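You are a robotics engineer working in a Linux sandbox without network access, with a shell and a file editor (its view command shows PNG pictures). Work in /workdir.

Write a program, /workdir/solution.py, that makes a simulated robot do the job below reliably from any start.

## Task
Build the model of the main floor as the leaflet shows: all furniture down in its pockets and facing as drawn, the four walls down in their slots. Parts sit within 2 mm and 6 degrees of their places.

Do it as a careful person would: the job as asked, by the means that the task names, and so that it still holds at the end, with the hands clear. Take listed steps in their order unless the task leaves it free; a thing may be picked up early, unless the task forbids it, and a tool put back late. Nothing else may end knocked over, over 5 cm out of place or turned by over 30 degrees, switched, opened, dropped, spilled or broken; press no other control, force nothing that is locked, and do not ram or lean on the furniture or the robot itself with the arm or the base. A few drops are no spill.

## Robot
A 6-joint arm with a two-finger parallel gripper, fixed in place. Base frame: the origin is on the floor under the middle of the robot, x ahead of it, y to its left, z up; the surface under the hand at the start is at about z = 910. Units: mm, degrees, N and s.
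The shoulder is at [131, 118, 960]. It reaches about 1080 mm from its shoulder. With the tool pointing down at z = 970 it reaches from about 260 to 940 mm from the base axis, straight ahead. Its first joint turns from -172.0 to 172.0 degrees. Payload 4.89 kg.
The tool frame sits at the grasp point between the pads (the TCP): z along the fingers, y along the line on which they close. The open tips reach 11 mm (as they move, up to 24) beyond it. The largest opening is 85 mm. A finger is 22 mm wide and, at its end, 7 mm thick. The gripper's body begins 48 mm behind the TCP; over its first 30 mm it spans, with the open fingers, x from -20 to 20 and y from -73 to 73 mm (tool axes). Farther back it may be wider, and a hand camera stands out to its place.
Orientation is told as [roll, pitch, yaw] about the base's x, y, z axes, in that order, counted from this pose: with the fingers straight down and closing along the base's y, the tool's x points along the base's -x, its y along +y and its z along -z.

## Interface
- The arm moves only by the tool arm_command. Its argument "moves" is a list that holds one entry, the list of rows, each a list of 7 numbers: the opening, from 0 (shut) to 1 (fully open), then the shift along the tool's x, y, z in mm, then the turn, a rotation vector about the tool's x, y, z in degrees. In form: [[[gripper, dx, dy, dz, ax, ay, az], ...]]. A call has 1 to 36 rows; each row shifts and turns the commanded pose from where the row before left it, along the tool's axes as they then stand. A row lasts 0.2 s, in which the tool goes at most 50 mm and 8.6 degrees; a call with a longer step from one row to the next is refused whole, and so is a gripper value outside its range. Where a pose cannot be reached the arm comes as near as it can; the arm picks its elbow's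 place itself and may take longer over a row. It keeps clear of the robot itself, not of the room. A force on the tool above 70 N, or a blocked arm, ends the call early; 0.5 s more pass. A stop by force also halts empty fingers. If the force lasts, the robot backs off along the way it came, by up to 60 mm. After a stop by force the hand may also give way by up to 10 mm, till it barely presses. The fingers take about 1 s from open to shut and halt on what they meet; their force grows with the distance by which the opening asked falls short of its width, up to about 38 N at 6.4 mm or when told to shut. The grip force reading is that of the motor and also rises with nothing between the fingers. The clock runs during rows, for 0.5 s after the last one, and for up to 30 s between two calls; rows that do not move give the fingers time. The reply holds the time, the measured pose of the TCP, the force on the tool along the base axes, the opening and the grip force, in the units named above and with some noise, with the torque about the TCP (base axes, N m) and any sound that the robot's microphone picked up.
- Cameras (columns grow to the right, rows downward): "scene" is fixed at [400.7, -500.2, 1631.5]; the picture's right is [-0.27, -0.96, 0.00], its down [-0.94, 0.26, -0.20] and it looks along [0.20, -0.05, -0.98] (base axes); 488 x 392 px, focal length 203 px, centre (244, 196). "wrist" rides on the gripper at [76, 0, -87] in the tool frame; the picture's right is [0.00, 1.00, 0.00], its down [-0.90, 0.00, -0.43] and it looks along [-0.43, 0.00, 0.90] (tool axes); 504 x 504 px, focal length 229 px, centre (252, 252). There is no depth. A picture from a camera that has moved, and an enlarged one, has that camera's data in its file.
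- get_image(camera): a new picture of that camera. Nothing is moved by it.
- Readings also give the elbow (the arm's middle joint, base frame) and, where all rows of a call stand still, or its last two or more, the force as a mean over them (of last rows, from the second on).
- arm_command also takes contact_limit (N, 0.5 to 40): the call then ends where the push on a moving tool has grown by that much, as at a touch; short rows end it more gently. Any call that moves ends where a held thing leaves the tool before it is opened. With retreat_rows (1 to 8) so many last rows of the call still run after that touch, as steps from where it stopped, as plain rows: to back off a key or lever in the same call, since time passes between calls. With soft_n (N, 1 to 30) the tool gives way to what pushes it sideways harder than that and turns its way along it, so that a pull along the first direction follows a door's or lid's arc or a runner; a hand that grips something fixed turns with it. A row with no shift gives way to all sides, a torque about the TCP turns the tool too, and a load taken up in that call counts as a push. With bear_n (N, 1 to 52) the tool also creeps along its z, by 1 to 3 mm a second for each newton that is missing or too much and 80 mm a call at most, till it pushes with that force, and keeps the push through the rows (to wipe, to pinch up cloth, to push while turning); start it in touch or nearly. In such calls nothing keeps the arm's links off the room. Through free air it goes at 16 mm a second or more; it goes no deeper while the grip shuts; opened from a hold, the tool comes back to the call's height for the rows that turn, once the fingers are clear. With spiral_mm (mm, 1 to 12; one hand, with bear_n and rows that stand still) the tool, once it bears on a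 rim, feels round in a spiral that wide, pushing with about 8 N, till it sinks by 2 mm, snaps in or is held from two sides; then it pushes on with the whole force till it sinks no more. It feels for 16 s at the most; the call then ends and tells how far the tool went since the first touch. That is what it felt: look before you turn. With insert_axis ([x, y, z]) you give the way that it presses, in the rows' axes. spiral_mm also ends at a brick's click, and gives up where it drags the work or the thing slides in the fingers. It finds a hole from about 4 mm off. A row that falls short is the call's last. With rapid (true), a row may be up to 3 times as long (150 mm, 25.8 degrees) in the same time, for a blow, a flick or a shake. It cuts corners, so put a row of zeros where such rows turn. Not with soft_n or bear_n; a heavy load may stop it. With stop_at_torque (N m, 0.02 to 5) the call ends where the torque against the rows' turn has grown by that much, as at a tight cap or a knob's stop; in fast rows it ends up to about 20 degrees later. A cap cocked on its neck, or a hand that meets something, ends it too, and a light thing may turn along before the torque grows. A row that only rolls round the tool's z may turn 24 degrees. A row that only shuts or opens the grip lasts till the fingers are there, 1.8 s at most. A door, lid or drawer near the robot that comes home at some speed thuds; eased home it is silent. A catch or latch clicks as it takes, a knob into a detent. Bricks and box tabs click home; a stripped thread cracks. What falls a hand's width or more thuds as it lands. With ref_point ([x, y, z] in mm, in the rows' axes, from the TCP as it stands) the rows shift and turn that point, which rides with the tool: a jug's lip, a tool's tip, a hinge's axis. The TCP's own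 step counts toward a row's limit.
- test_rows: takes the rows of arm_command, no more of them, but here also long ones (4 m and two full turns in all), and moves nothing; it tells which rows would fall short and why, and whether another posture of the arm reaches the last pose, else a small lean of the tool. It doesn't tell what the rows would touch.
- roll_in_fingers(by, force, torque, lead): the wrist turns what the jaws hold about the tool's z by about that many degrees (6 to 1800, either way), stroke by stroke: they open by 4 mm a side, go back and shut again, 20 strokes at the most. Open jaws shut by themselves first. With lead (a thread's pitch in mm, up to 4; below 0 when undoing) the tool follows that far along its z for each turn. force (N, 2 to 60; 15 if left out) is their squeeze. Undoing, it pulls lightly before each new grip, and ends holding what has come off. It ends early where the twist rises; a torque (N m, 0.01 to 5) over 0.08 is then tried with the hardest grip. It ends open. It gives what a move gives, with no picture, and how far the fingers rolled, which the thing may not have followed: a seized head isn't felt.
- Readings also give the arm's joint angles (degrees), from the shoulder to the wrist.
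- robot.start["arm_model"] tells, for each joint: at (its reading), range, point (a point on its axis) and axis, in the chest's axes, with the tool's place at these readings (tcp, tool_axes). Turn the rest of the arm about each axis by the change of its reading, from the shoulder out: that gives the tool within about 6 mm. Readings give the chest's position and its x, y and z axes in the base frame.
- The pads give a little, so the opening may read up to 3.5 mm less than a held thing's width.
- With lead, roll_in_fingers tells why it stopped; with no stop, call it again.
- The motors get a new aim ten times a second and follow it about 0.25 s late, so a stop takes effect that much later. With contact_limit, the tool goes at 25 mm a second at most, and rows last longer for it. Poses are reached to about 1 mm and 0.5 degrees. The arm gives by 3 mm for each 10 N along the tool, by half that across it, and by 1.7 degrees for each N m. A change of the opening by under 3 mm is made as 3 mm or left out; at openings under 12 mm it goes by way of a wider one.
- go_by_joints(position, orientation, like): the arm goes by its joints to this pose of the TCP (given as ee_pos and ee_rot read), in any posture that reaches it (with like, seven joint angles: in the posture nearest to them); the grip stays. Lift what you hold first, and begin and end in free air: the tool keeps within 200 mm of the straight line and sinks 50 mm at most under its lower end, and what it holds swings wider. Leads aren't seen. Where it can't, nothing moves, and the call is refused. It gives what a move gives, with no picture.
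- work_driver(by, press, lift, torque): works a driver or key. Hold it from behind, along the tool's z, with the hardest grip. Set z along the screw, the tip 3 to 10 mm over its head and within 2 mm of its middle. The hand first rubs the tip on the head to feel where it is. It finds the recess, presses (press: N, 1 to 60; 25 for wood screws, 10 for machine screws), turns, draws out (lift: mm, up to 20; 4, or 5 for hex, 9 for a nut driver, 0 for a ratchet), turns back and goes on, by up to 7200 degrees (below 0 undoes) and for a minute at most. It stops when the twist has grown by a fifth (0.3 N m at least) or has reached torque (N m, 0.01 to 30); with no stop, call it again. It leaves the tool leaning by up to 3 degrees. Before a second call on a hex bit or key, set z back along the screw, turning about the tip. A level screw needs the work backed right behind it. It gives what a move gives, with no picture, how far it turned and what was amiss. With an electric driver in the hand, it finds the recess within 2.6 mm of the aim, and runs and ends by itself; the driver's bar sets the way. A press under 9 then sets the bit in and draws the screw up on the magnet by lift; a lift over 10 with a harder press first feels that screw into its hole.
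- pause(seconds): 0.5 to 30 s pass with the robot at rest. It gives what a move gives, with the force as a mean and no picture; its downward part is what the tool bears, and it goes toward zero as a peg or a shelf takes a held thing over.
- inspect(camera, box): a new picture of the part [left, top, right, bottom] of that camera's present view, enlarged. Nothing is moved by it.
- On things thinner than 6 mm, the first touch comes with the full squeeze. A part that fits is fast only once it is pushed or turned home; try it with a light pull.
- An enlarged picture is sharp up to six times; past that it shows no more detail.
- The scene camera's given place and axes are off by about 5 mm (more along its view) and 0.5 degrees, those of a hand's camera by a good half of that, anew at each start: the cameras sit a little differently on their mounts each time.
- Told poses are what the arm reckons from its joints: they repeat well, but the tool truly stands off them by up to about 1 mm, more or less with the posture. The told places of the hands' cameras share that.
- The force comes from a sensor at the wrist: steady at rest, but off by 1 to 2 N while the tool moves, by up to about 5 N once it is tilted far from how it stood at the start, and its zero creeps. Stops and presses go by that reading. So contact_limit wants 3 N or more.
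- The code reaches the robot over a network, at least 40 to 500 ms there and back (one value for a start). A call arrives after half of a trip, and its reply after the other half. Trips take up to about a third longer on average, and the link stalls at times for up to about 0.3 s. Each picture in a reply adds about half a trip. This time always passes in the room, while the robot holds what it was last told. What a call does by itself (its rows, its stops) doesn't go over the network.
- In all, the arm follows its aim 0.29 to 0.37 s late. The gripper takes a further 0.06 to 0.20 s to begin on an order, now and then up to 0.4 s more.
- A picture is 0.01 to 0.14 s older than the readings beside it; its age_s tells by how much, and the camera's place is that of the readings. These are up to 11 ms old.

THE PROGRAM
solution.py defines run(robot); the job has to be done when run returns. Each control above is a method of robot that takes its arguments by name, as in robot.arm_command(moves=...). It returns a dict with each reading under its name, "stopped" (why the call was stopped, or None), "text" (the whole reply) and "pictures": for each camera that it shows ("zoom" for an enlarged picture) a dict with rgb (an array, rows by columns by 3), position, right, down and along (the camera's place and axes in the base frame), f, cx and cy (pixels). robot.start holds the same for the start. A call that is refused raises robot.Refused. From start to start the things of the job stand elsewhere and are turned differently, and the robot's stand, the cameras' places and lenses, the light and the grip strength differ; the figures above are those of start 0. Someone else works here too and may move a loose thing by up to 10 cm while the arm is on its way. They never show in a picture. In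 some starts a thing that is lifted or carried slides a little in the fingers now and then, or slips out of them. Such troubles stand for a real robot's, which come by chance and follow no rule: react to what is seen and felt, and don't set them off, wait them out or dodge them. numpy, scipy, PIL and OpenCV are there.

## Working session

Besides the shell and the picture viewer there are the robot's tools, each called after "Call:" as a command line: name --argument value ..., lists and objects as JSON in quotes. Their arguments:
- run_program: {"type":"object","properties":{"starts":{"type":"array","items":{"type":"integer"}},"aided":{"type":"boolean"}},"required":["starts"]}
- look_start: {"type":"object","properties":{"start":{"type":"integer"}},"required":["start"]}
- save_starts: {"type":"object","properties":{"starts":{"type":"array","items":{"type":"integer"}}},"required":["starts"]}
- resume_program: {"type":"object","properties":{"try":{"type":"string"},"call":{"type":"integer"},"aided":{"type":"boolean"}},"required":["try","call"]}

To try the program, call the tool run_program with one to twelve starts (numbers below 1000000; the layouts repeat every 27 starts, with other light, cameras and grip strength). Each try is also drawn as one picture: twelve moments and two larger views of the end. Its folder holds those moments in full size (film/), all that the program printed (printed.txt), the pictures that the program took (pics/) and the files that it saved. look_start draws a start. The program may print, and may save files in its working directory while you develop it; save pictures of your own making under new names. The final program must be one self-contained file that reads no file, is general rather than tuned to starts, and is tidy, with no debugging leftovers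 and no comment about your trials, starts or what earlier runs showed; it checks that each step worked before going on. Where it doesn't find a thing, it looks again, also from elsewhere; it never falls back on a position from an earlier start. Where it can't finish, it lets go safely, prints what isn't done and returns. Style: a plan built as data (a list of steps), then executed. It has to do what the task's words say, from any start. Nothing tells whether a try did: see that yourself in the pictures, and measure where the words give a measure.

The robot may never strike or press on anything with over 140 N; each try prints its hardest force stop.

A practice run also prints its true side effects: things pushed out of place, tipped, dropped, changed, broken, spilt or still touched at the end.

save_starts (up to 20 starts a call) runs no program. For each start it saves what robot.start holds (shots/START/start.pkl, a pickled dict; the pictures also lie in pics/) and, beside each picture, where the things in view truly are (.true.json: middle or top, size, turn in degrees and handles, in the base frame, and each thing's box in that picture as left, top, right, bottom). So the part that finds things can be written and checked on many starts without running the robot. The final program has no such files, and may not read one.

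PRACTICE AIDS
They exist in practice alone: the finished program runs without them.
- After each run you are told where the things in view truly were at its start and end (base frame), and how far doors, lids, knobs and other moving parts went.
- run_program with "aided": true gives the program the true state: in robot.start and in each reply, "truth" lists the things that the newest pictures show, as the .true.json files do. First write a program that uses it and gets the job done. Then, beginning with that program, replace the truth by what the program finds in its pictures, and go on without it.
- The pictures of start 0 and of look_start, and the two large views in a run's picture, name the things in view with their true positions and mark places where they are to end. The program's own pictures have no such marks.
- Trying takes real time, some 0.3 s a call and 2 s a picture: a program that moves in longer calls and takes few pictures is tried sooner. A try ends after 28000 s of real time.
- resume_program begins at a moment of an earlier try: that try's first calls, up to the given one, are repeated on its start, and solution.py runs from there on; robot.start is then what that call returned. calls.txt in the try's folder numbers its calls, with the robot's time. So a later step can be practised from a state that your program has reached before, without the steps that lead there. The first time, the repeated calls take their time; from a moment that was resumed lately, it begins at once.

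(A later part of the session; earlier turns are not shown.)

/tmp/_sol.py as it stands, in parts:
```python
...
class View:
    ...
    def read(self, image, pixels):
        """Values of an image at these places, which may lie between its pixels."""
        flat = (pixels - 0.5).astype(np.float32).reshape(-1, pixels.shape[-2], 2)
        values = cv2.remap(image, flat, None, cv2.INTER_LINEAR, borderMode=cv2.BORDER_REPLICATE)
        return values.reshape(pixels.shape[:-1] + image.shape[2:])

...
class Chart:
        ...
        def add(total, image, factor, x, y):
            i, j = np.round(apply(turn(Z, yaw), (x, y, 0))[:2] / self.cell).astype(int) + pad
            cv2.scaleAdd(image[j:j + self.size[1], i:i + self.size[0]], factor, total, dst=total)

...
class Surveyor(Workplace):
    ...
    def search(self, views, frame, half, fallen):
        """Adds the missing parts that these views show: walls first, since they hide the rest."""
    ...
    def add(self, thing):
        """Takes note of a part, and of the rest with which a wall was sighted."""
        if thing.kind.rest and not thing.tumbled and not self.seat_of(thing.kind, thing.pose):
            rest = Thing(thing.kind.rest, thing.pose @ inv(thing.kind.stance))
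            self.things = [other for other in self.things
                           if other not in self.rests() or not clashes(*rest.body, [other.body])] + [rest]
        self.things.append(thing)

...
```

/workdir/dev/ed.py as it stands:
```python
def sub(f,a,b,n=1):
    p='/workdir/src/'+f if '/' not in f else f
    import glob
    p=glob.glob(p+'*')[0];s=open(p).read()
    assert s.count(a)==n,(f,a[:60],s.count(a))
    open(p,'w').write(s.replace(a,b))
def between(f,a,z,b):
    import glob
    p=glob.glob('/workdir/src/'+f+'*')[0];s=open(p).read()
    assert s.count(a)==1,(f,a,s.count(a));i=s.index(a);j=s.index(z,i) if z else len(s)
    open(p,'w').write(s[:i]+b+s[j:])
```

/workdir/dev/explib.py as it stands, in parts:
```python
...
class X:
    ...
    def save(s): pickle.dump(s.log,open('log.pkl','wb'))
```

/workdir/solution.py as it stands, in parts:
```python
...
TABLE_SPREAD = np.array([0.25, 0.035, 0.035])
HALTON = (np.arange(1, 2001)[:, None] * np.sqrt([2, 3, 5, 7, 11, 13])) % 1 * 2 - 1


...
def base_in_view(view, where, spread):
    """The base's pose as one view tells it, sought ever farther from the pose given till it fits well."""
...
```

```bash
cd /workdir && cat src/10_geometry.py src/20_shape.py src/45_calib.py; sed -n '174,$p' src/50_search.py
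```

```text
"""Builds the model of the main floor as its leaflet shows.

The hand's camera finds every part by matching a model of it to the pictures.
Each part is then picked up, lined up over its pocket by eye, set down by feel
and checked. Lengths are in mm, angles in degrees, poses are 4 x 4 matrices in
the robot's base frame unless a name says otherwise.
"""
import collections
import contextlib
import functools
import itertools
from dataclasses import dataclass, field, replace

import cv2
import numpy as np
from numpy.linalg import inv, norm
from scipy import ndimage
from scipy.optimize import least_squares
from scipy.sparse import csgraph
from scipy.spatial import ConvexHull
from scipy.spatial.transform import Rotation

# ---------------------------------------------------------------- geometry

X, Y, Z = np.eye(3)


def pose(rotation=np.eye(3), position=(0, 0, 0)):
    m = np.eye(4)
    m[:3, :3], m[:3, 3] = rotation, position
    return m


def shift(x=0.0, y=0.0, z=0.0):
    return pose(position=(x, y, z))


def turn(axis, degrees=1.0):
    return pose(cv2.Rodrigues(np.radians(degrees) * np.asarray(axis, float))[0])


def flat_pose(x, y, z, yaw):
    return shift(x, y, z) @ turn(Z, yaw)


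def to_pose(vector):
    """The pose with this shift and rotation vector (six numbers)."""
    return shift(*vector[:3]) @ turn(vector[3:])


def to_vector(m):
    return np.r_[m[:3, 3], Rotation.from_matrix(m[:3, :3]).as_rotvec(degrees=True)]


def turn_about(point, axis, degrees):
    return shift(*point) @ turn(axis, degrees) @ shift(*-point)


def apply(m, points):
    return np.asarray(points) @ m[:3, :3].T + m[:3, 3]


def unit(v):
    return v / (norm(v, axis=-1, keepdims=True) + 1e-12)


def bearing(v):
    return np.degrees(np.arctan2(v[1], v[0]))


def heading(degrees):
    return np.array([np.cos(np.radians(degrees)), np.sin(np.radians(degrees)), 0.0])


def gap(a, b):
    """Distance and angle between two poses."""
    d = to_vector(inv(a) @ b)
    return norm(d[:3]), norm(d[3:])


def blend(a, b, t):
    d = to_vector(inv(a) @ b)
    return a @ to_pose(d * t)


def spaced(lo, hi, step):
    """Middles of equal pieces of lo..hi, none longer than step."""
    n = max(1, int(np.ceil((hi - lo) / step)))
    return lo + (np.arange(n) + 0.5) * (hi - lo) / n


def lattice(*axes):
    return np.stack(np.meshgrid(*axes, indexing="ij"), -1).reshape(-1, len(axes))


# ------------------------------------------------------------------ shapes

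BOX, POST, HOLE = range(3)


def box(x0, x1, y0, y1, z0, z1, colour, top=None, bevel=0.0):
    return BOX, (x0, y0, z0), (x1, y1, z1), colour, top or colour, bevel


def post(x, y, radius, z0, z1, colour, top=None):
    return POST, (x - radius, y - radius, z0), (x + radius, y + radius, z1), colour, top or colour, 0.0


def hole(x0, x1, y0, y1, z0, z1, colour, floor):
    return HOLE, (x0, y0, z0), (x1, y1, z1), colour, floor, 0.0


class Shape:
    """A body of boxes and upright posts, less holes, with its foot at z = 0."""

    def __init__(self, *pieces):
        self.pieces = pieces
        kind, lo, hi, side, top, bevel = zip(*pieces)
        self.kind, self.bevel = np.array(kind), np.array(bevel)
        self.lo, self.hi = np.array(lo, float), np.array(hi, float)
        self.colours = np.array([side, top], float)
        solid = self.kind != HOLE
        self.bounds = np.array([self.lo[solid].min(0), self.hi[solid].max(0)])
        self.centre = self.bounds.mean(0)
        self.radius = norm(self.bounds[1] - self.centre)
        self.corners = lattice(*self.bounds.T)
        self._edges = {}

    def grown(self, margin):
        return [(kind, np.subtract(lo, margin), np.add(hi, margin), *more) for kind, lo, hi, *more in self.pieces]

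    def cast(self, origin, rays):
        """Depth of the first hit of each ray (inf for none) and its face: 3 * piece + axis."""
        rays = np.where(abs(rays) < 1e-9, 1e-9, rays).T
        a = (self.lo - origin).T[:, :, None] / rays[:, None]
        b = (self.hi - origin).T[:, :, None] / rays[:, None]
        near, far = np.minimum(a, b), np.maximum(a, b)
        posts = self.kind == POST
        if posts.any():
            middle = (self.lo + self.hi)[posts, :2] / 2 - origin[:2]
            radius = (self.hi - self.lo)[posts, :1] / 2
            square = rays[0] ** 2 + rays[1] ** 2
            closest = middle @ rays[:2] / square
            half = closest ** 2 - ((middle ** 2).sum(1, keepdims=True) - radius ** 2) / square
            half = np.sign(half) * np.sqrt(abs(half))
            near[:2, posts], far[:2, posts] = closest - half, closest + half
        enter, leave = near.max(0), far.min(0)
        holes = np.flatnonzero(self.kind == HOLE)
        hit = np.where((enter < leave) & (enter > 0), enter, np.inf)
        hit[holes] = np.inf
        each = np.arange(rays.shape[1])
        piece = hit.argmin(0)
        depth, face = hit[piece, each], 3 * piece + near[:, piece, each].argmax(0)
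        for _ in range(2 if len(holes) else 0):
            inside = (enter[holes] < depth) & (depth < leave[holes])
            piece, sinks = holes[inside.argmax(0)], inside.any(0)
            depth = np.where(sinks, leave[piece, each], depth)
            face = np.where(sinks, 3 * piece + far[:, piece, each].argmin(0), face)
        return depth, face

    def edges(self, step, eye=None):
        """Points on the edges, their directions and their pieces; with eye, posts' outlines too."""
        if step not in self._edges:
            self._edges[step] = self._fixed_edges(step)
        rows = [self._edges[step]]
        for i in np.flatnonzero(self.kind == POST) if eye is not None else ():
            middle, radius = (self.lo[i] + self.hi[i]) / 2, (self.hi[i, 0] - self.lo[i, 0]) / 2
            away = max(norm((eye - middle)[:2]), radius)
            for side in (-1, 1):
                angle = bearing(eye - middle) + side * np.degrees(np.arccos(radius / away))
                x, y, _ = middle + radius * heading(angle)
                rows.append([[x, y, z, *Z, i] for z in spaced(self.lo[i, 2], self.hi[i, 2], step)])
        rows = np.vstack(rows)
        return rows[:, :3], rows[:, 3:6], rows[:, 6].astype(int)

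    def _fixed_edges(self, step):
        rows = []
        for i, (lo, hi) in enumerate(zip(self.lo, self.hi)):
            if self.kind[i] == POST:
                radius = (hi[0] - lo[0]) / 2
                for angle, z in lattice(spaced(0, 360, np.degrees(step / radius)), (lo[2], hi[2])):
                    x, y, _ = (lo + hi) / 2 + radius * heading(angle)
                    rows.append([x, y, z, *heading(angle + 90), i])
                continue
            for axis in np.flatnonzero(hi - lo > 1.5):
                spans = [(a, b) if b - a > 0.25 else ((a + b) / 2,) for a, b in zip(lo, hi)]
                finer = min(step, max((hi - lo)[axis] / 6, 1.0))
                spans[axis] = spaced(lo[axis] + self.bevel[i], hi[axis] - self.bevel[i], finer)
                rows += [[*p, *np.eye(3)[axis], i] for p in lattice(*spans)]
        return np.array(rows)

    def distance(self, points):
        """Distance of points from the solid pieces; below zero inside."""
        solid = self.kind != HOLE
        middle, half = (self.lo + self.hi)[solid] / 2, (self.hi - self.lo)[solid] / 2
        offset = points[:, None] - middle
        out = abs(offset) - half
        posts = self.kind[solid] == POST
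        out[:, posts, 0] = norm(offset[:, posts, :2], axis=2) - half[posts, 0]
        out[:, posts, 1] = -1e3
        return (norm(np.maximum(out, 0), axis=2) + np.minimum(out.max(2), 0)).min(1)



def base_in_view(view, where, spread):
    """The base's pose as one view tells it, sought ever farther from the pose given till it fits well."""
    best = Match(where)
    for x, y in sorted(lattice(*[range(-22, 23, 11)] * 2), key=norm)[:21]:
        match = Match(shift(x, y) @ where)
        for search, loose in ((True, spread), (False, (2, 2, 3, 0.5, 0.5, 0.3))):
            match = align([view], BASE.shape, match.pose, loose, frame=match.pose @ shift(z=BASE_TOP), step=2.5,
                          search=search)
        best = max(best, match, key=lambda match: match.support)
        if best.support > 0.6:
            break
    return best


def calibrate(views, where):
    """From views of the base: the camera's true pose on the hand, the base's pose and how well it fits."""
    told, values = [view.camera for view in views], np.zeros(10)

    def base(x):
        return where @ flat_pose(*x[6:])

    def misfits(x):
        rows = [x[:3] / 3, x[3:6] / 0.3, x[8:9] / 3]
        for camera, seen, whiten in sightings:
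            rows.append(whiten @ to_vector(inv(camera @ to_pose(x[:6]) @ seen) @ base(x) @ shift(z=BASE_TOP)))
        return np.hstack(rows)

    for spread in ((4, 4, 5, 0, 0, 0.7), (1.5, 1.5, 1.5, 0.1, 0.1, 0.2)):
        sightings, supports = [], []
        for view, camera in zip(views, told):
            view.camera = camera @ to_pose(values[:6])
            match = base_in_view(view, base(values), spread)
            doubt = inv(match.information + 1e-3 * np.eye(6)) + np.diag([0.25] * 3 + [0.04] * 3) ** 2
            seen = inv(view.camera) @ match.pose @ shift(z=BASE_TOP)
            sightings.append((camera, seen, inv(np.linalg.cholesky(doubt))))
            supports.append(match.support)
        values = least_squares(misfits, values, loss="cauchy", f_scale=2).x
    for view, camera in zip(views, told):
        view.camera = camera @ to_pose(values[:6])
    return to_pose(values[:6]), base(values), np.median(supports)
def hidden(points, eye, bodies):
    """The share of these points that the bodies hide from the eye."""
    covered = np.zeros(len(points), bool)
    for shape, where in bodies:
        covered |= shape.cast(apply(inv(where), eye), (points - eye) @ where[:3, :3])[0] < 0.99
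    return covered.mean()


def colour_fit(views, shape, where, others):
    """How well a shape's colours agree with the views, from 0 to 1; each colour counts by the root of its area."""
    agreements, tints = [np.zeros(0)], [np.zeros(0)]
    for view in views:
        corners = view.project(apply(where, shape.corners))[0]
        lo, hi = np.clip([corners.min(0), corners.max(0)], 1, view.size - 1)
        pixels = lo + (hi - lo) * (HALTON[:900, :2] + 1) / 2
        _, body, face, colour = view.cast([(shape, where), *others, *view.screens], pixels)
        own = body == 0
        if own.any():
            upward = abs(where[2, face[own] % 3]) > 0.7
            seen = view.read(view.hue, pixels[own])
            agreements.append(np.where(upward, likeness(seen, colour[own]), likeness(seen, colour[own], 1.7)))
            tints.append(colour[own].sum(1))
    _, group, sizes = np.unique(np.hstack(tints), return_inverse=True, return_counts=True)
    weight = 1 / np.sqrt(sizes[group] + 10)
    return weight @ np.hstack(agreements) / (weight.sum() + 1e-9)


def likelihood(views, shape, match, others):
    """How well a match is borne out by edges and colours; true ones come to about 0.6."""
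    return match.support * min(match.count / 70, 1) * (0.35 + colour_fit(views, shape, match.pose, others)) ** 0.5


def spot_leaflet(view, ahead, level):
    """How well, at best, the leaflet's drawings correlate with a view, and in which pose."""
    x, z = lattice(spaced(-210, 210, 5), spaced(0, 297, 5)).T
    dark = np.max([((x0 < x) & (x < x1) & (z0 < z) & (z < z1)) * d for x0, x1, z0, z1, d in LEAFLET_DRAWINGS], axis=0)
    x, z, dark = (a.reshape(21, 4, 15, 4).mean((1, 3)).ravel() for a in (x, z, dark))
    points = apply(LEAFLET.stance, np.c_[x, 0 * x, z])
    image, free = cv2.GaussianBlur(-view.tone.mean(2), (0, 0), view.f / 130), view.enlarge(view.coarse[1])

    def agreement(around, out, facing):
        feet = np.array([about_axis(angle, out, level) for angle in around])
        pixels = view.project(apply(turn(Z, facing - 90), points) + feet[:, None])[0]
        shown = view.holds(pixels) * view.read(free, pixels) + 1e-6
        a, b = (v - np.average(v, 1, shown)[:, None] for v in (view.read(image, pixels), dark + 0 * shown))
        scores = (shown * a * b).sum(1) / np.sqrt((shown * (a * a + 0.01)).sum(1) * (shown * b * b).sum(1) + 1)
        return max(zip(scores * np.sqrt(shown.mean(1)), around, itertools.repeat(out), itertools.repeat(facing)))

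    best = max(agreement(ahead + np.arange(-60, 60, 1.2), out, ahead + facing)
               for out in range(550, 1300, 22) for facing in range(-45, 46, 15))
    for zoom in (1, 0.4):
        _, around, out, facing = best
        best = max(agreement(around + zoom * np.linspace(-2, 2, 9), out + zoom * more, facing + zoom * turned)
                   for more in range(-24, 25, 8) for turned in range(-12, 13, 3))
    score, around, out, facing = best
    return score, flat_pose(*about_axis(around, out, level), facing - 90) @ LEAFLET.stance


def spot_edge(view, ahead):
    """Direction and distance of the table's near edge, seen from the arm's first axis, and how clear it is."""
    _, free, spots = view.coarse
    table = cv2.resize(likeness(view.hue, (1, 1, 1)), free.shape[::-1], interpolation=cv2.INTER_AREA)
    near = free & (norm(spots[..., :2] - view.eye[:2], axis=2) < 450)
    table, spots, best = table[near], spots[near] - SHOULDER, []
    distances = np.arange(150, 420, 3)
    for towards in ahead + np.arange(-35, 36):
        beyond = spots @ heading(towards) - distances[:, None]
        inside, outside = (((side * beyond > 0) & (side * beyond < 40)) for side in (1, -1))
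        step = inside @ table / (inside.sum(1) + 10) - (outside @ table + 10) / (outside.sum(1) + 10)
        best.append((step.max(), towards, distances[step.argmax()]))
    clear, towards, distance = max(best)
    return towards, distance, clear
```

```bash
cd /workdir && cat src/*.py > /tmp/final.py && python3 - <<'E'
import ast,re,collections
s=open('/tmp/final.py').read();t=ast.parse(s)
words=collections.Counter(re.findall(r'[A-Za-z_][A-Za-z_0-9]*',s))
names=set()
for n in ast.walk(t):
    if isinstance(n,(ast.FunctionDef,ast.ClassDef)): names.add(n.name)
    if isinstance(n,ast.Name) and isinstance(n.ctx,ast.Store): names.add(n.id)
    if isinstance(n,ast.Attribute) and isinstance(n.ctx,ast.Store): names.add(n.attr)
    if isinstance(n,ast.alias): names.add((n.asname or n.name).split('.')[0])
print('once:',[n for n in names if words[n]<2])
for f in ast.walk(t):
    if isinstance(f,ast.FunctionDef):
        loads={n.id for n in ast.walk(f) if isinstance(n,ast.Name) and isinstance(n.ctx,ast.Load)}
        st={n.id for n in ast.walk(f) if isinstance(n,ast.Name) and isinstance(n.ctx,ast.Store)}|{a.arg for a in f.args.args}
        u=st-loads-{'_','self'}
        if u: print(f.name,u)
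print(re.findall(r'\n\n\n\n',s).__len__(), [i for i,l in enumerate(s.split('\n')) if l!=l.rstrip()], len(s.split('\n')))
print([l for l in s.split('\n') if re.search(r'\b(trial|start \d|run \d|debug|truth|TODO)\b',l)])
E
grep -n "information" src/*.py
```

```text
once: []
2 [] 2325
['                trial = replace(thing, pose=where)', '                match = self.identify(views, trial, spread, others, fineness)', '                best = (match, trial) if match.support > best[0].support + 0.02 else best']
src/40_match.py:171:    """A pose found in pictures: the share of its edges that show, and its information matrix."""
src/40_match.py:175:    information: np.ndarray = field(default_factory=lambda: np.zeros((6, 6)))
src/40_match.py:210:            information = jacobian.T @ (jacobian * trust[:, None])
src/40_match.py:211:            more = np.linalg.solve(information + np.eye(6), jacobian.T @ (trust * offset) - change)
src/40_match.py:215:        match = Match(moved(), support, weight.sum(), information / np.outer(scale, scale))
src/45_calib.py:35:            doubt = inv(match.information + 1e-3 * np.eye(6)) + np.diag([0.25] * 3 + [0.04] * 3) ** 2
```

```bash
cd /workdir && sed -i 's/HALTON/SCATTER/g' src/*.py && python3 - <<'E'
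exec(open('dev/ed.py').read())
import re,glob
sub('40_',"% 1 * 2 - 1\n","% 1 * 2 - 1    # evenly over -1 to 1\n")
sub('45_',"def base_in_view(","# ------------------------------------------- calibrating the hand's camera\n\ndef base_in_view(")
open('dev/final.sh','w').write('''cd /workdir; python3 - <<'F'
import glob,ast
s="\\n\\n\\n".join(open(f).read().strip("\\n") for f in sorted(glob.glob("src/*.py")))+"\\n"
ast.parse(s);assert max(map(len,s.split("\\n")))<=120;assert "\\n\\n\\n\\n" not in s
open("solution.py","w").write(s);print(s.count("\\n"),"lines")
F
''')
E
awk 'length>120 {print FILENAME": "$0}' src/*.py; bash dev/final.sh; python3 -c "
import importlib.util as u;s=u.spec_from_file_location('s','solution.py');m=u.module_from_spec(s);import sys;sys.modules['s']=m;s.loader.exec_module(m);print(len(m.PLAN))"; grep -n "open(\|Spy\|pickle" solution.py; python3 -c "print([n%27 for n in (1210,2049,3103,4117,5066,6014)])"; du -sh runs; df -h /workdir | tail -1
```

```text
2325 lines
16
[22, 24, 25, 13, 17, 20]
5.5G	runs
/dev/vda        252G  7.0G   75G   9% /
```

Call:
run_program --starts '[1210,2049,3103,4117,5066,6014]'

```text
start 1210: the program ran to its end; ended at 1797 s after 529 calls; force stops 0; side effects: none; picture: runs/033_start1210/film.png
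truly, at the start (base frame, mm): model base middle [487.0, -231.0, 920.0], turned 130.0 degrees; model sink counter middle [693.0, 71.0, 935.0], turned -111.0 degrees; model range middle [877.0, 94.0, 935.0], turned -70.0 degrees; model fridge middle [376.0, -439.0, 947.0], turned 43.0 degrees; model island middle [870.0, -149.0, 931.0], turned 74.0 degrees; model dining table middle [904.0, -45.0, 928.0], turned -74.0 degrees; model chair middle [678.0, -715.0, 931.0], turned -94.0 degrees; model chair middle [654.0, -636.0, 931.0], turned 64.0 degrees; model chair middle [753.0, -282.0, 931.0], turned -136.0 degrees; model chair middle [814.0, -79.0, 931.0], turned -28.0 degrees; model sofa middle [337.0, -758.0, 929.0], turned 114.0 degrees; model coffee table middle [384.0, -613.0, 921.0], turned 135.0 degrees; model lamp table middle [446.0, -424.0, 933.0], turned -34.0 degrees; model mirror wall middle [719.0, -510.0, 977.0], turned -131.0 degrees; model cupboard wall middle [790.0, -345.0, 977.0], turned -138.0 degrees; model wide window wall middle [652.0, -71.0, 977.0], turned -57.0 degrees
truly, at the end (base frame, mm): model base middle [487.0, -231.0, 920.0], turned 130.0 degrees; model sink counter middle [593.0, -387.0, 949.0], turned -141.0 degrees; model range middle [532.0, -376.0, 949.0], turned 130.0 degrees; model fridge middle [500.0, -332.0, 961.0], turned 129.0 degrees; model island middle [573.0, -290.0, 945.0], turned 129.0 degrees; model dining table middle [481.0, -225.0, 942.0], turned -141.0 degrees; model chair middle [512.0, -200.0, 945.0], turned -51.0 degrees; model chair middle [456.0, -195.0, 945.0], turned 39.0 degrees; model chair middle [450.0, -250.0, 945.0], turned 130.0 degrees; model chair middle [506.0, -256.0, 945.0],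 turned -141.0 degrees; model sofa middle [381.0, -139.0, 943.0], turned 129.0 degrees; model coffee table middle [413.0, -140.0, 935.0], turned 130.0 degrees; model lamp table middle [405.0, -218.0, 947.0], turned -50.0 degrees; model mirror wall middle [384.0, -224.0, 979.0], turned 130.0 degrees; model cupboard wall middle [513.0, -380.0, 979.0], turned 129.0 degrees; model wide window wall middle [615.0, -392.0, 979.0], turned 40.0 degrees
sofa: it is not where it was

start 2049: the program ran to its end; ended at 1975 s after 598 calls; force stops 0; side effects: none; picture: runs/033_start2049/film.png
truly, at the start (base frame, mm): model base middle [750.0, -6.0, 920.0], turned -89.0 degrees; model sink counter middle [587.0, 140.0, 935.0], turned -178.0 degrees; model range middle [621.0, 417.0, 935.0], turned -154.0 degrees; model fridge middle [457.0, -260.0, 947.0], turned 72.0 degrees; model island middle [853.0, 389.0, 931.0], turned 17.0 degrees; model dining table middle [739.0, 392.0, 928.0], turned -91.0 degrees; model chair middle [549.0, -95.0, 931.0], turned -10.0 degrees; model chair middle [947.0, 235.0, 931.0], turned 88.0 degrees; model chair middle [633.0, 208.0, 931.0], turned -175.0 degrees; model sofa middle [894.0, -441.0, 929.0], turned -42.0 degrees; model coffee table middle [735.0, -474.0, 921.0], turned -32.0 degrees; model lamp table middle [482.0, -143.0, 933.0], turned -20.0 degrees; model mirror wall middle [919.0, -88.0, 977.0], turned -71.0 degrees; model cupboard wall middle [927.0, 135.0, 977.0], turned -104.0 degrees; model wide window wall middle [785.0, 286.0, 977.0], turned 21.0 degrees; model three window wall middle [711.0, -312.0, 977.0], turned 26.0 degrees
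truly, at the end (base frame, mm): model base middle [750.0, -6.0, 920.0], turned -89.0 degrees; model sink counter middle [765.0, 182.0, 949.0], turned 1.0 degrees; model range middle [805.0, 135.0, 949.0], turned -89.0 degrees; model fridge middle [803.0, 82.0, 961.0], turned -89.0 degrees; model island middle [719.0, 93.0, 945.0], turned -89.0 degrees; model dining table middle [752.0, -14.0, 942.0], turned -89.0 degrees; model chair middle [791.0, -14.0, 945.0], turned -89.0 degrees; model chair middle [753.0, -54.0, 945.0], turned -179.0 degrees; model chair middle [711.0, -15.0, 945.0], turned 91.0 degrees; model chair middle [751.0, 26.0, 945.0], turned 1.0 degrees; model sofa middle [776.0, -145.0, 943.0], turned -89.0 degrees; model coffee table middle [751.0, -125.0, 935.0], turned -89.0 degrees; model lamp table middle [806.0, -67.0, 947.0], turned 1.0 degrees; model mirror wall middle [827.0, -76.0, 979.0], turned -89.0 degrees; model cupboard wall middle [823.0, 127.0, 979.0], turned -89.0 degrees; model wide window wall middle [750.0, 200.0, 979.0], turned 1.0 degrees
chair: it slipped out of the fingers
chair: it slipped out of the fingers

start 3103: the program ran to its end; ended at 1680 s after 520 calls; force stops 0; side effects: none; picture: runs/033_start3103/film.png
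truly, at the start (base frame, mm): model base middle [615.0, 101.0, 920.0], turned -20.0 degrees; model sink counter middle [563.0, 322.0, 935.0], turned -126.0 degrees; model range middle [709.0, 401.0, 935.0], turned 161.0 degrees; model fridge middle [792.0, -158.0, 947.0], turned 36.0 degrees; model island middle [868.0, 334.0, 931.0], turned -111.0 degrees; model dining table middle [759.0, 480.0, 928.0], turned -78.0 degrees; model chair middle [577.0, -345.0, 931.0], turned 137.0 degrees; model chair middle [670.0, -247.0, 931.0], turned -140.0 degrees; model chair middle [750.0, 558.0, 931.0], turned -9.0 degrees; model chair middle [815.0, 405.0, 931.0], turned 19.0 degrees; model sofa middle [1032.0, -338.0, 929.0], turned 59.0 degrees; model coffee table middle [797.0, -387.0, 921.0], turned -114.0 degrees; model lamp table middle [730.0, -269.0, 933.0], turned -170.0 degrees; model mirror wall middle [926.0, -57.0, 977.0], turned -108.0 degrees; model cupboard wall middle [921.0, 206.0, 977.0], turned -89.0 degrees; model wide window wall middle [698.0, 327.0, 977.0], turned -3.0 degrees
truly, at the end (base frame, mm): model base middle [613.0, 102.0, 920.0], turned -20.0 degrees; model sink counter middle [443.0, 183.0, 949.0], turned 70.0 degrees; model range middle [502.0, 203.0, 949.0], turned -20.0 degrees; model fridge middle [550.0, 182.0, 961.0], turned -20.0 degrees; model island middle [510.0, 109.0, 945.0], turned -20.0 degrees; model dining table middle [621.0, 100.0, 942.0], turned -110.0 degrees; model chair middle [659.0, 86.0, 945.0], turned -110.0 degrees; model chair middle [584.0, 113.0, 945.0], turned 70.0 degrees; model chair middle [608.0, 63.0, 945.0], turned 160.0 degrees; model chair middle [635.0, 137.0, 945.0], turned -20.0 degrees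; model sofa middle [752.0, 75.0, 943.0], turned -20.0 degrees; model coffee table middle [724.0, 60.0, 935.0], turned -20.0 degrees; model lamp table middle [690.0, 132.0, 947.0], turned 160.0 degrees; model mirror wall middle [706.0, 148.0, 979.0], turned -20.0 degrees; model cupboard wall middle [515.0, 217.0, 979.0], turned -20.0 degrees; model wide window wall middle [421.0, 176.0, 979.0], turned 70.0 degrees

start 4117: the program ran to its end; ended at 1530 s after 511 calls; force stops 0; side effects: none; picture: runs/033_start4117/film.png
truly, at the start (base frame, mm): model base middle [532.0, 361.0, 920.0], turned -47.0 degrees; model sink counter middle [130.0, 445.0, 935.0], turned -76.0 degrees; model range middle [338.0, 289.0, 935.0], turned -93.0 degrees; model fridge middle [935.0, 138.0, 947.0], turned -15.0 degrees; model island middle [630.0, 601.0, 931.0], turned -52.0 degrees; model dining table middle [248.0, 812.0, 928.0], turned -57.0 degrees; model chair middle [464.0, 247.0, 931.0], turned 9.0 degrees; model chair middle [675.0, 74.0, 931.0], turned -91.0 degrees; model chair middle [406.0, 695.0, 931.0], turned 12.0 degrees; model chair middle [314.0, 655.0, 931.0], turned -9.0 degrees; model sofa middle [818.0, 88.0, 929.0], turned 29.0 degrees; model coffee table middle [562.0, 145.0, 921.0], turned 122.0 degrees; model lamp table middle [821.0, -67.0, 933.0], turned 12.0 degrees; model mirror wall middle [713.0, 377.0, 977.0], turned -43.0 degrees; model cupboard wall middle [572.0, 537.0, 977.0], turned -35.0 degrees; model wide window wall middle [284.0, 511.0, 977.0], turned 59.0 degrees
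truly, at the end (base frame, mm): model base middle [532.0, 361.0, 920.0], turned -47.0 degrees; model sink counter middle [416.0, 511.0, 949.0], turned 43.0 degrees; model range middle [478.0, 503.0, 949.0], turned -47.0 degrees; model fridge middle [512.0, 461.0, 961.0], turned -47.0 degrees; model island middle [443.0, 414.0, 945.0], turned -47.0 degrees; model dining table middle [539.0, 356.0, 942.0], turned -137.0 degrees; model chair middle [567.0, 384.0, 945.0], turned -47.0 degrees; model chair middle [565.0, 327.0, 945.0], turned -137.0 degrees; model chair middle [511.0, 386.0, 945.0], turned 43.0 degrees; model chair middle [509.0, 328.0, 945.0], turned 133.0 degrees; model sofa middle [644.0, 276.0, 943.0], turned -47.0 degrees; model coffee table middle [611.0, 275.0, 935.0], turned 133.0 degrees; model lamp table middle [615.0, 353.0, 947.0], turned 44.0 degrees; model mirror wall middle [635.0, 361.0, 979.0], turned -47.0 degrees; model cupboard wall middle [496.0, 509.0, 979.0], turned -47.0 degrees; model wide window wall middle [393.0, 513.0, 979.0], turned 43.0 degrees
coffee table: it is not where it was

start 5066: the program ran to its end; ended at 1578 s after 496 calls; force stops 0; side effects: none; picture: runs/033_start5066/film.png
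truly, at the start (base frame, mm): model base middle [583.0, -330.0, 920.0], turned -135.0 degrees; model sink counter middle [994.0, -112.0, 935.0], turned -28.0 degrees; model range middle [493.0, -203.0, 935.0], turned -11.0 degrees; model fridge middle [250.0, -422.0, 947.0], turned -157.0 degrees; model island middle [669.0, 90.0, 931.0], turned 14.0 degrees; model dining table middle [453.0, -62.0, 928.0], turned 137.0 degrees; model chair middle [317.0, -646.0, 931.0], turned 168.0 degrees; model chair middle [317.0, -328.0, 931.0], turned 8.0 degrees; model chair middle [816.0, -135.0, 931.0], turned 31.0 degrees; model chair middle [905.0, 31.0, 931.0], turned -78.0 degrees; model sofa middle [436.0, -687.0, 929.0], turned 51.0 degrees; model coffee table middle [184.0, -566.0, 921.0], turned -88.0 degrees; model lamp table middle [560.0, -771.0, 933.0], turned -45.0 degrees; model mirror wall middle [641.0, -491.0, 977.0], turned -141.0 degrees; model cupboard wall middle [790.0, -323.0, 977.0], turned -137.0 degrees; model wide window wall middle [711.0, -65.0, 977.0], turned -47.0 degrees
truly, at the end (base frame, mm): model base middle [583.0, -330.0, 920.0], turned -135.0 degrees; model sink counter middle [727.0, -209.0, 949.0], turned -45.0 degrees; model range middle [722.0, -271.0, 949.0], turned -135.0 degrees; model fridge middle [682.0, -306.0, 961.0], turned -135.0 degrees; model island middle [633.0, -239.0, 945.0], turned -134.0 degrees; model dining table middle [578.0, -337.0, 942.0], turned 135.0 degrees; model chair middle [550.0, -365.0, 945.0], turned 135.0 degrees; model chair middle [607.0, -365.0, 945.0], turned -135.0 degrees; model chair middle [606.0, -308.0, 945.0], turned -44.0 degrees; model chair middle [550.0, -308.0, 945.0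], turned 45.0 degrees; model sofa middle [502.0, -446.0, 943.0], turned -135.0 degrees; model coffee table middle [500.0, -413.0, 935.0], turned -134.0 degrees; model lamp table middle [579.0, -413.0, 947.0], turned -44.0 degrees; model mirror wall middle [587.0, -434.0, 979.0], turned -135.0 degrees; model cupboard wall middle [730.0, -289.0, 979.0], turned -135.0 degrees; model wide window wall middle [729.0, -185.0, 979.0], turned -45.0 degrees

start 6014: the program ran to its end; ended at 1661 s after 521 calls; force stops 0; side effects: none; picture: runs/033_start6014/film.png
truly, at the start (base frame, mm): model base middle [668.0, 26.0, 920.0], turned -91.0 degrees; model sink counter middle [519.0, 555.0, 935.0], turned -135.0 degrees; model range middle [807.0, 313.0, 935.0], turned 82.0 degrees; model fridge middle [499.0, -62.0, 947.0], turned 60.0 degrees; model island middle [476.0, 380.0, 931.0], turned -177.0 degrees; model dining table middle [493.0, 69.0, 928.0], turned -81.0 degrees; model chair middle [516.0, -173.0, 931.0], turned -57.0 degrees; model chair middle [488.0, -231.0, 931.0], turned -171.0 degrees; model chair middle [765.0, 406.0, 931.0], turned -20.0 degrees; model chair middle [834.0, 442.0, 931.0], turned 15.0 degrees; model sofa middle [566.0, -403.0, 929.0], turned 132.0 degrees; model coffee table middle [855.0, -228.0, 921.0], turned -12.0 degrees; model lamp table middle [674.0, -437.0, 933.0], turned 7.0 degrees; model mirror wall middle [890.0, -51.0, 977.0], turned -75.0 degrees; model cupboard wall middle [859.0, 165.0, 977.0], turned -85.0 degrees; model wide window wall middle [665.0, 305.0, 977.0], turned 2.0 degrees
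truly, at the end (base frame, mm): model base middle [669.0, 26.0, 920.0], turned -91.0 degrees; model sink counter middle [690.0, 214.0, 949.0], turned -1.0 degrees; model range middle [728.0, 165.0, 949.0], turned -91.0 degrees; model fridge middle [724.0, 112.0, 961.0], turned -91.0 degrees; model island middle [641.0, 126.0, 945.0], turned -91.0 degrees; model dining table middle [670.0, 18.0, 942.0], turned -92.0 degrees; model chair middle [709.0, 18.0, 945.0], turned -91.0 degrees; model chair middle [670.0, 58.0, 945.0], turned -1.0 degrees; model chair middle [669.0, -22.0, 945.0], turned 179.0 degrees; model chair middle [630.0, 19.0, 945.0], turned 89.0 degrees; model sofa middle [691.0, -114.0, 943.0], turned -91.0 degrees; model coffee table middle [667.0, -92.0, 935.0], turned -91.0 degrees; model lamp table middle [723.0, -37.0, 947.0], turned 0.0 degrees; model mirror wall middle [743.0, -45.0, 979.0], turned -91.0 degrees; model cupboard wall middle [746.0, 157.0, 979.0], turned -91.0 degrees; model wide window wall middle [674.0, 232.0, 979.0], turned -1.0 degrees
```

```bash
cd /workdir; ls runs | tail -12; ls runs/033_start1210 runs/033_start1210/film; md5sum solution.py; wc -l solution.py
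```

```text
032_start83
032_start85
032_start89
032_start92
032_start95
032_start96
033_start1210
033_start2049
033_start3103
033_start4117
033_start5066
033_start6014
runs/033_start1210:
calls.txt
film
film.png
pics
printed.txt
solution.py

runs/033_start1210/film:
00_0s.png
01_49s.png
02_95s.png
03_178s.png
04_263s.png
05_372s.png
06_619s.png
07_863s.png
08_1139s.png
09_1345s.png
10_1581s.png
11_1797s.png
5c2ebbc1c95902ad3746603f06441c39  solution.py
2325 solution.py
```

```bash
cd /workdir; for s in 1210 2049 3103 4117 5066 6014; do echo == $s; ls runs/033_start$s/pics | tail -6; cat runs/033_start$s/printed.txt | tail -8; done
```

```text
== 1210
581_zoom.json
581_zoom.png
583_zoom.json
583_zoom.png
585_zoom.json
585_zoom.png
sofa: it is not where it was
== 2049
653_zoom.json
653_zoom.png
655_zoom.json
655_zoom.png
657_zoom.json
657_zoom.png
chair: it slipped out of the fingers
chair: it slipped out of the fingers
== 3103
571_zoom.json
571_zoom.png
573_zoom.json
573_zoom.png
575_zoom.json
575_zoom.png
== 4117
559_zoom.json
559_zoom.png
562_zoom.json
562_zoom.png
564_zoom.json
564_zoom.png
coffee table: it is not where it was
== 5066
542_zoom.json
542_zoom.png
544_zoom.json
544_zoom.png
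547_zoom.json
547_zoom.png
== 6014
573_zoom.json
573_zoom.png
575_zoom.json
575_zoom.png
577_zoom.json
577_zoom.png
```

View /workdir/runs/033_start1210/film.png

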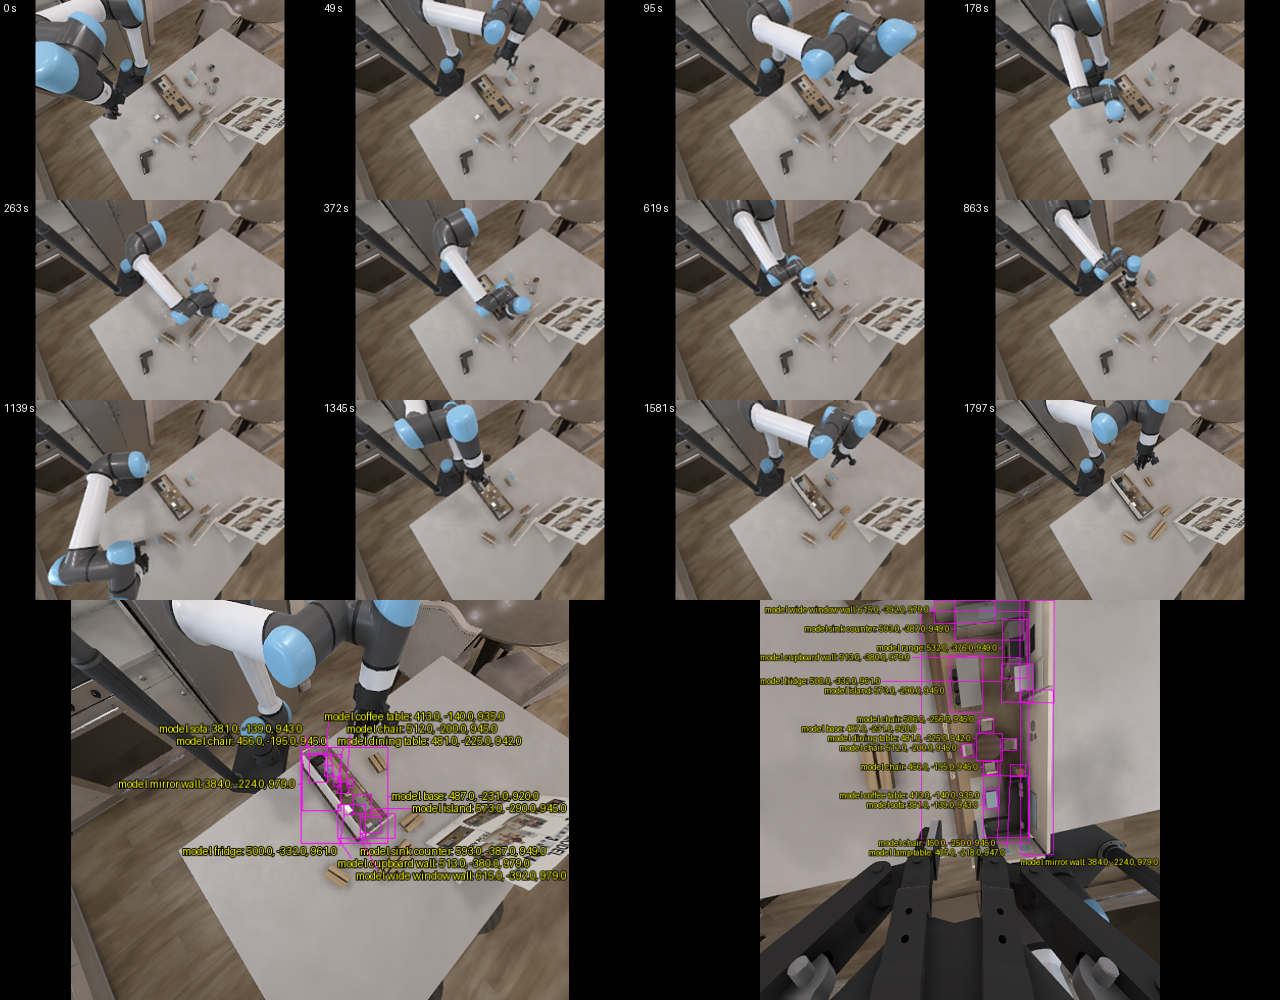

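```bash
cd /workdir; cat > dev/lastpics.py <<'E'
import sys,glob,os
from PIL import Image, ImageDraw
runs=sys.argv[2:]
rows=[]
for r in runs:
    fs=sorted(glob.glob(r+'/pics/*.png'),key=lambda f:int(os.path.basename(f).split('_')[0]))
    fs=[f for f in fs if 'zoom' in f][-3:]
    rows.append((r,fs))
W=400
im=Image.new('RGB',(W*3,W*len(rows)))
d=ImageDraw.Draw(im)
for i,(r,fs) in enumerate(rows):
    for j,f in enumerate(fs):
        p=Image.open(f).convert('RGB'); p.thumbnail((W,W)); im.paste(p,(j*W,i*W))
        d.text((j*W+3,i*W+3),r[5:]+' '+os.path.basename(f),fill=(255,255,0))
im.save(sys.argv[1])
E
python3 dev/lastpics.py /tmp/a.png runs/033_start1210 runs/033_start2049 runs/033_start3103; python3 dev/lastpics.py /tmp/b.png runs/033_start4117 runs/033_start5066 runs/033_start6014; tail -12 runs/033_start1210/calls.txt | cut -c1-200
```

```text
518 1755.1 s arm_command
519 1757.6 s arm_command
520 1757.9 s inspect
521 1765.3 s arm_command
522 1765.7 s inspect
523 1776.1 s arm_command
524 1776.4 s inspect
525 1779.0 s arm_command
526 1779.3 s inspect
527 1781.5 s arm_command
528 1781.8 s inspect
529 1796.5 s arm_command
```

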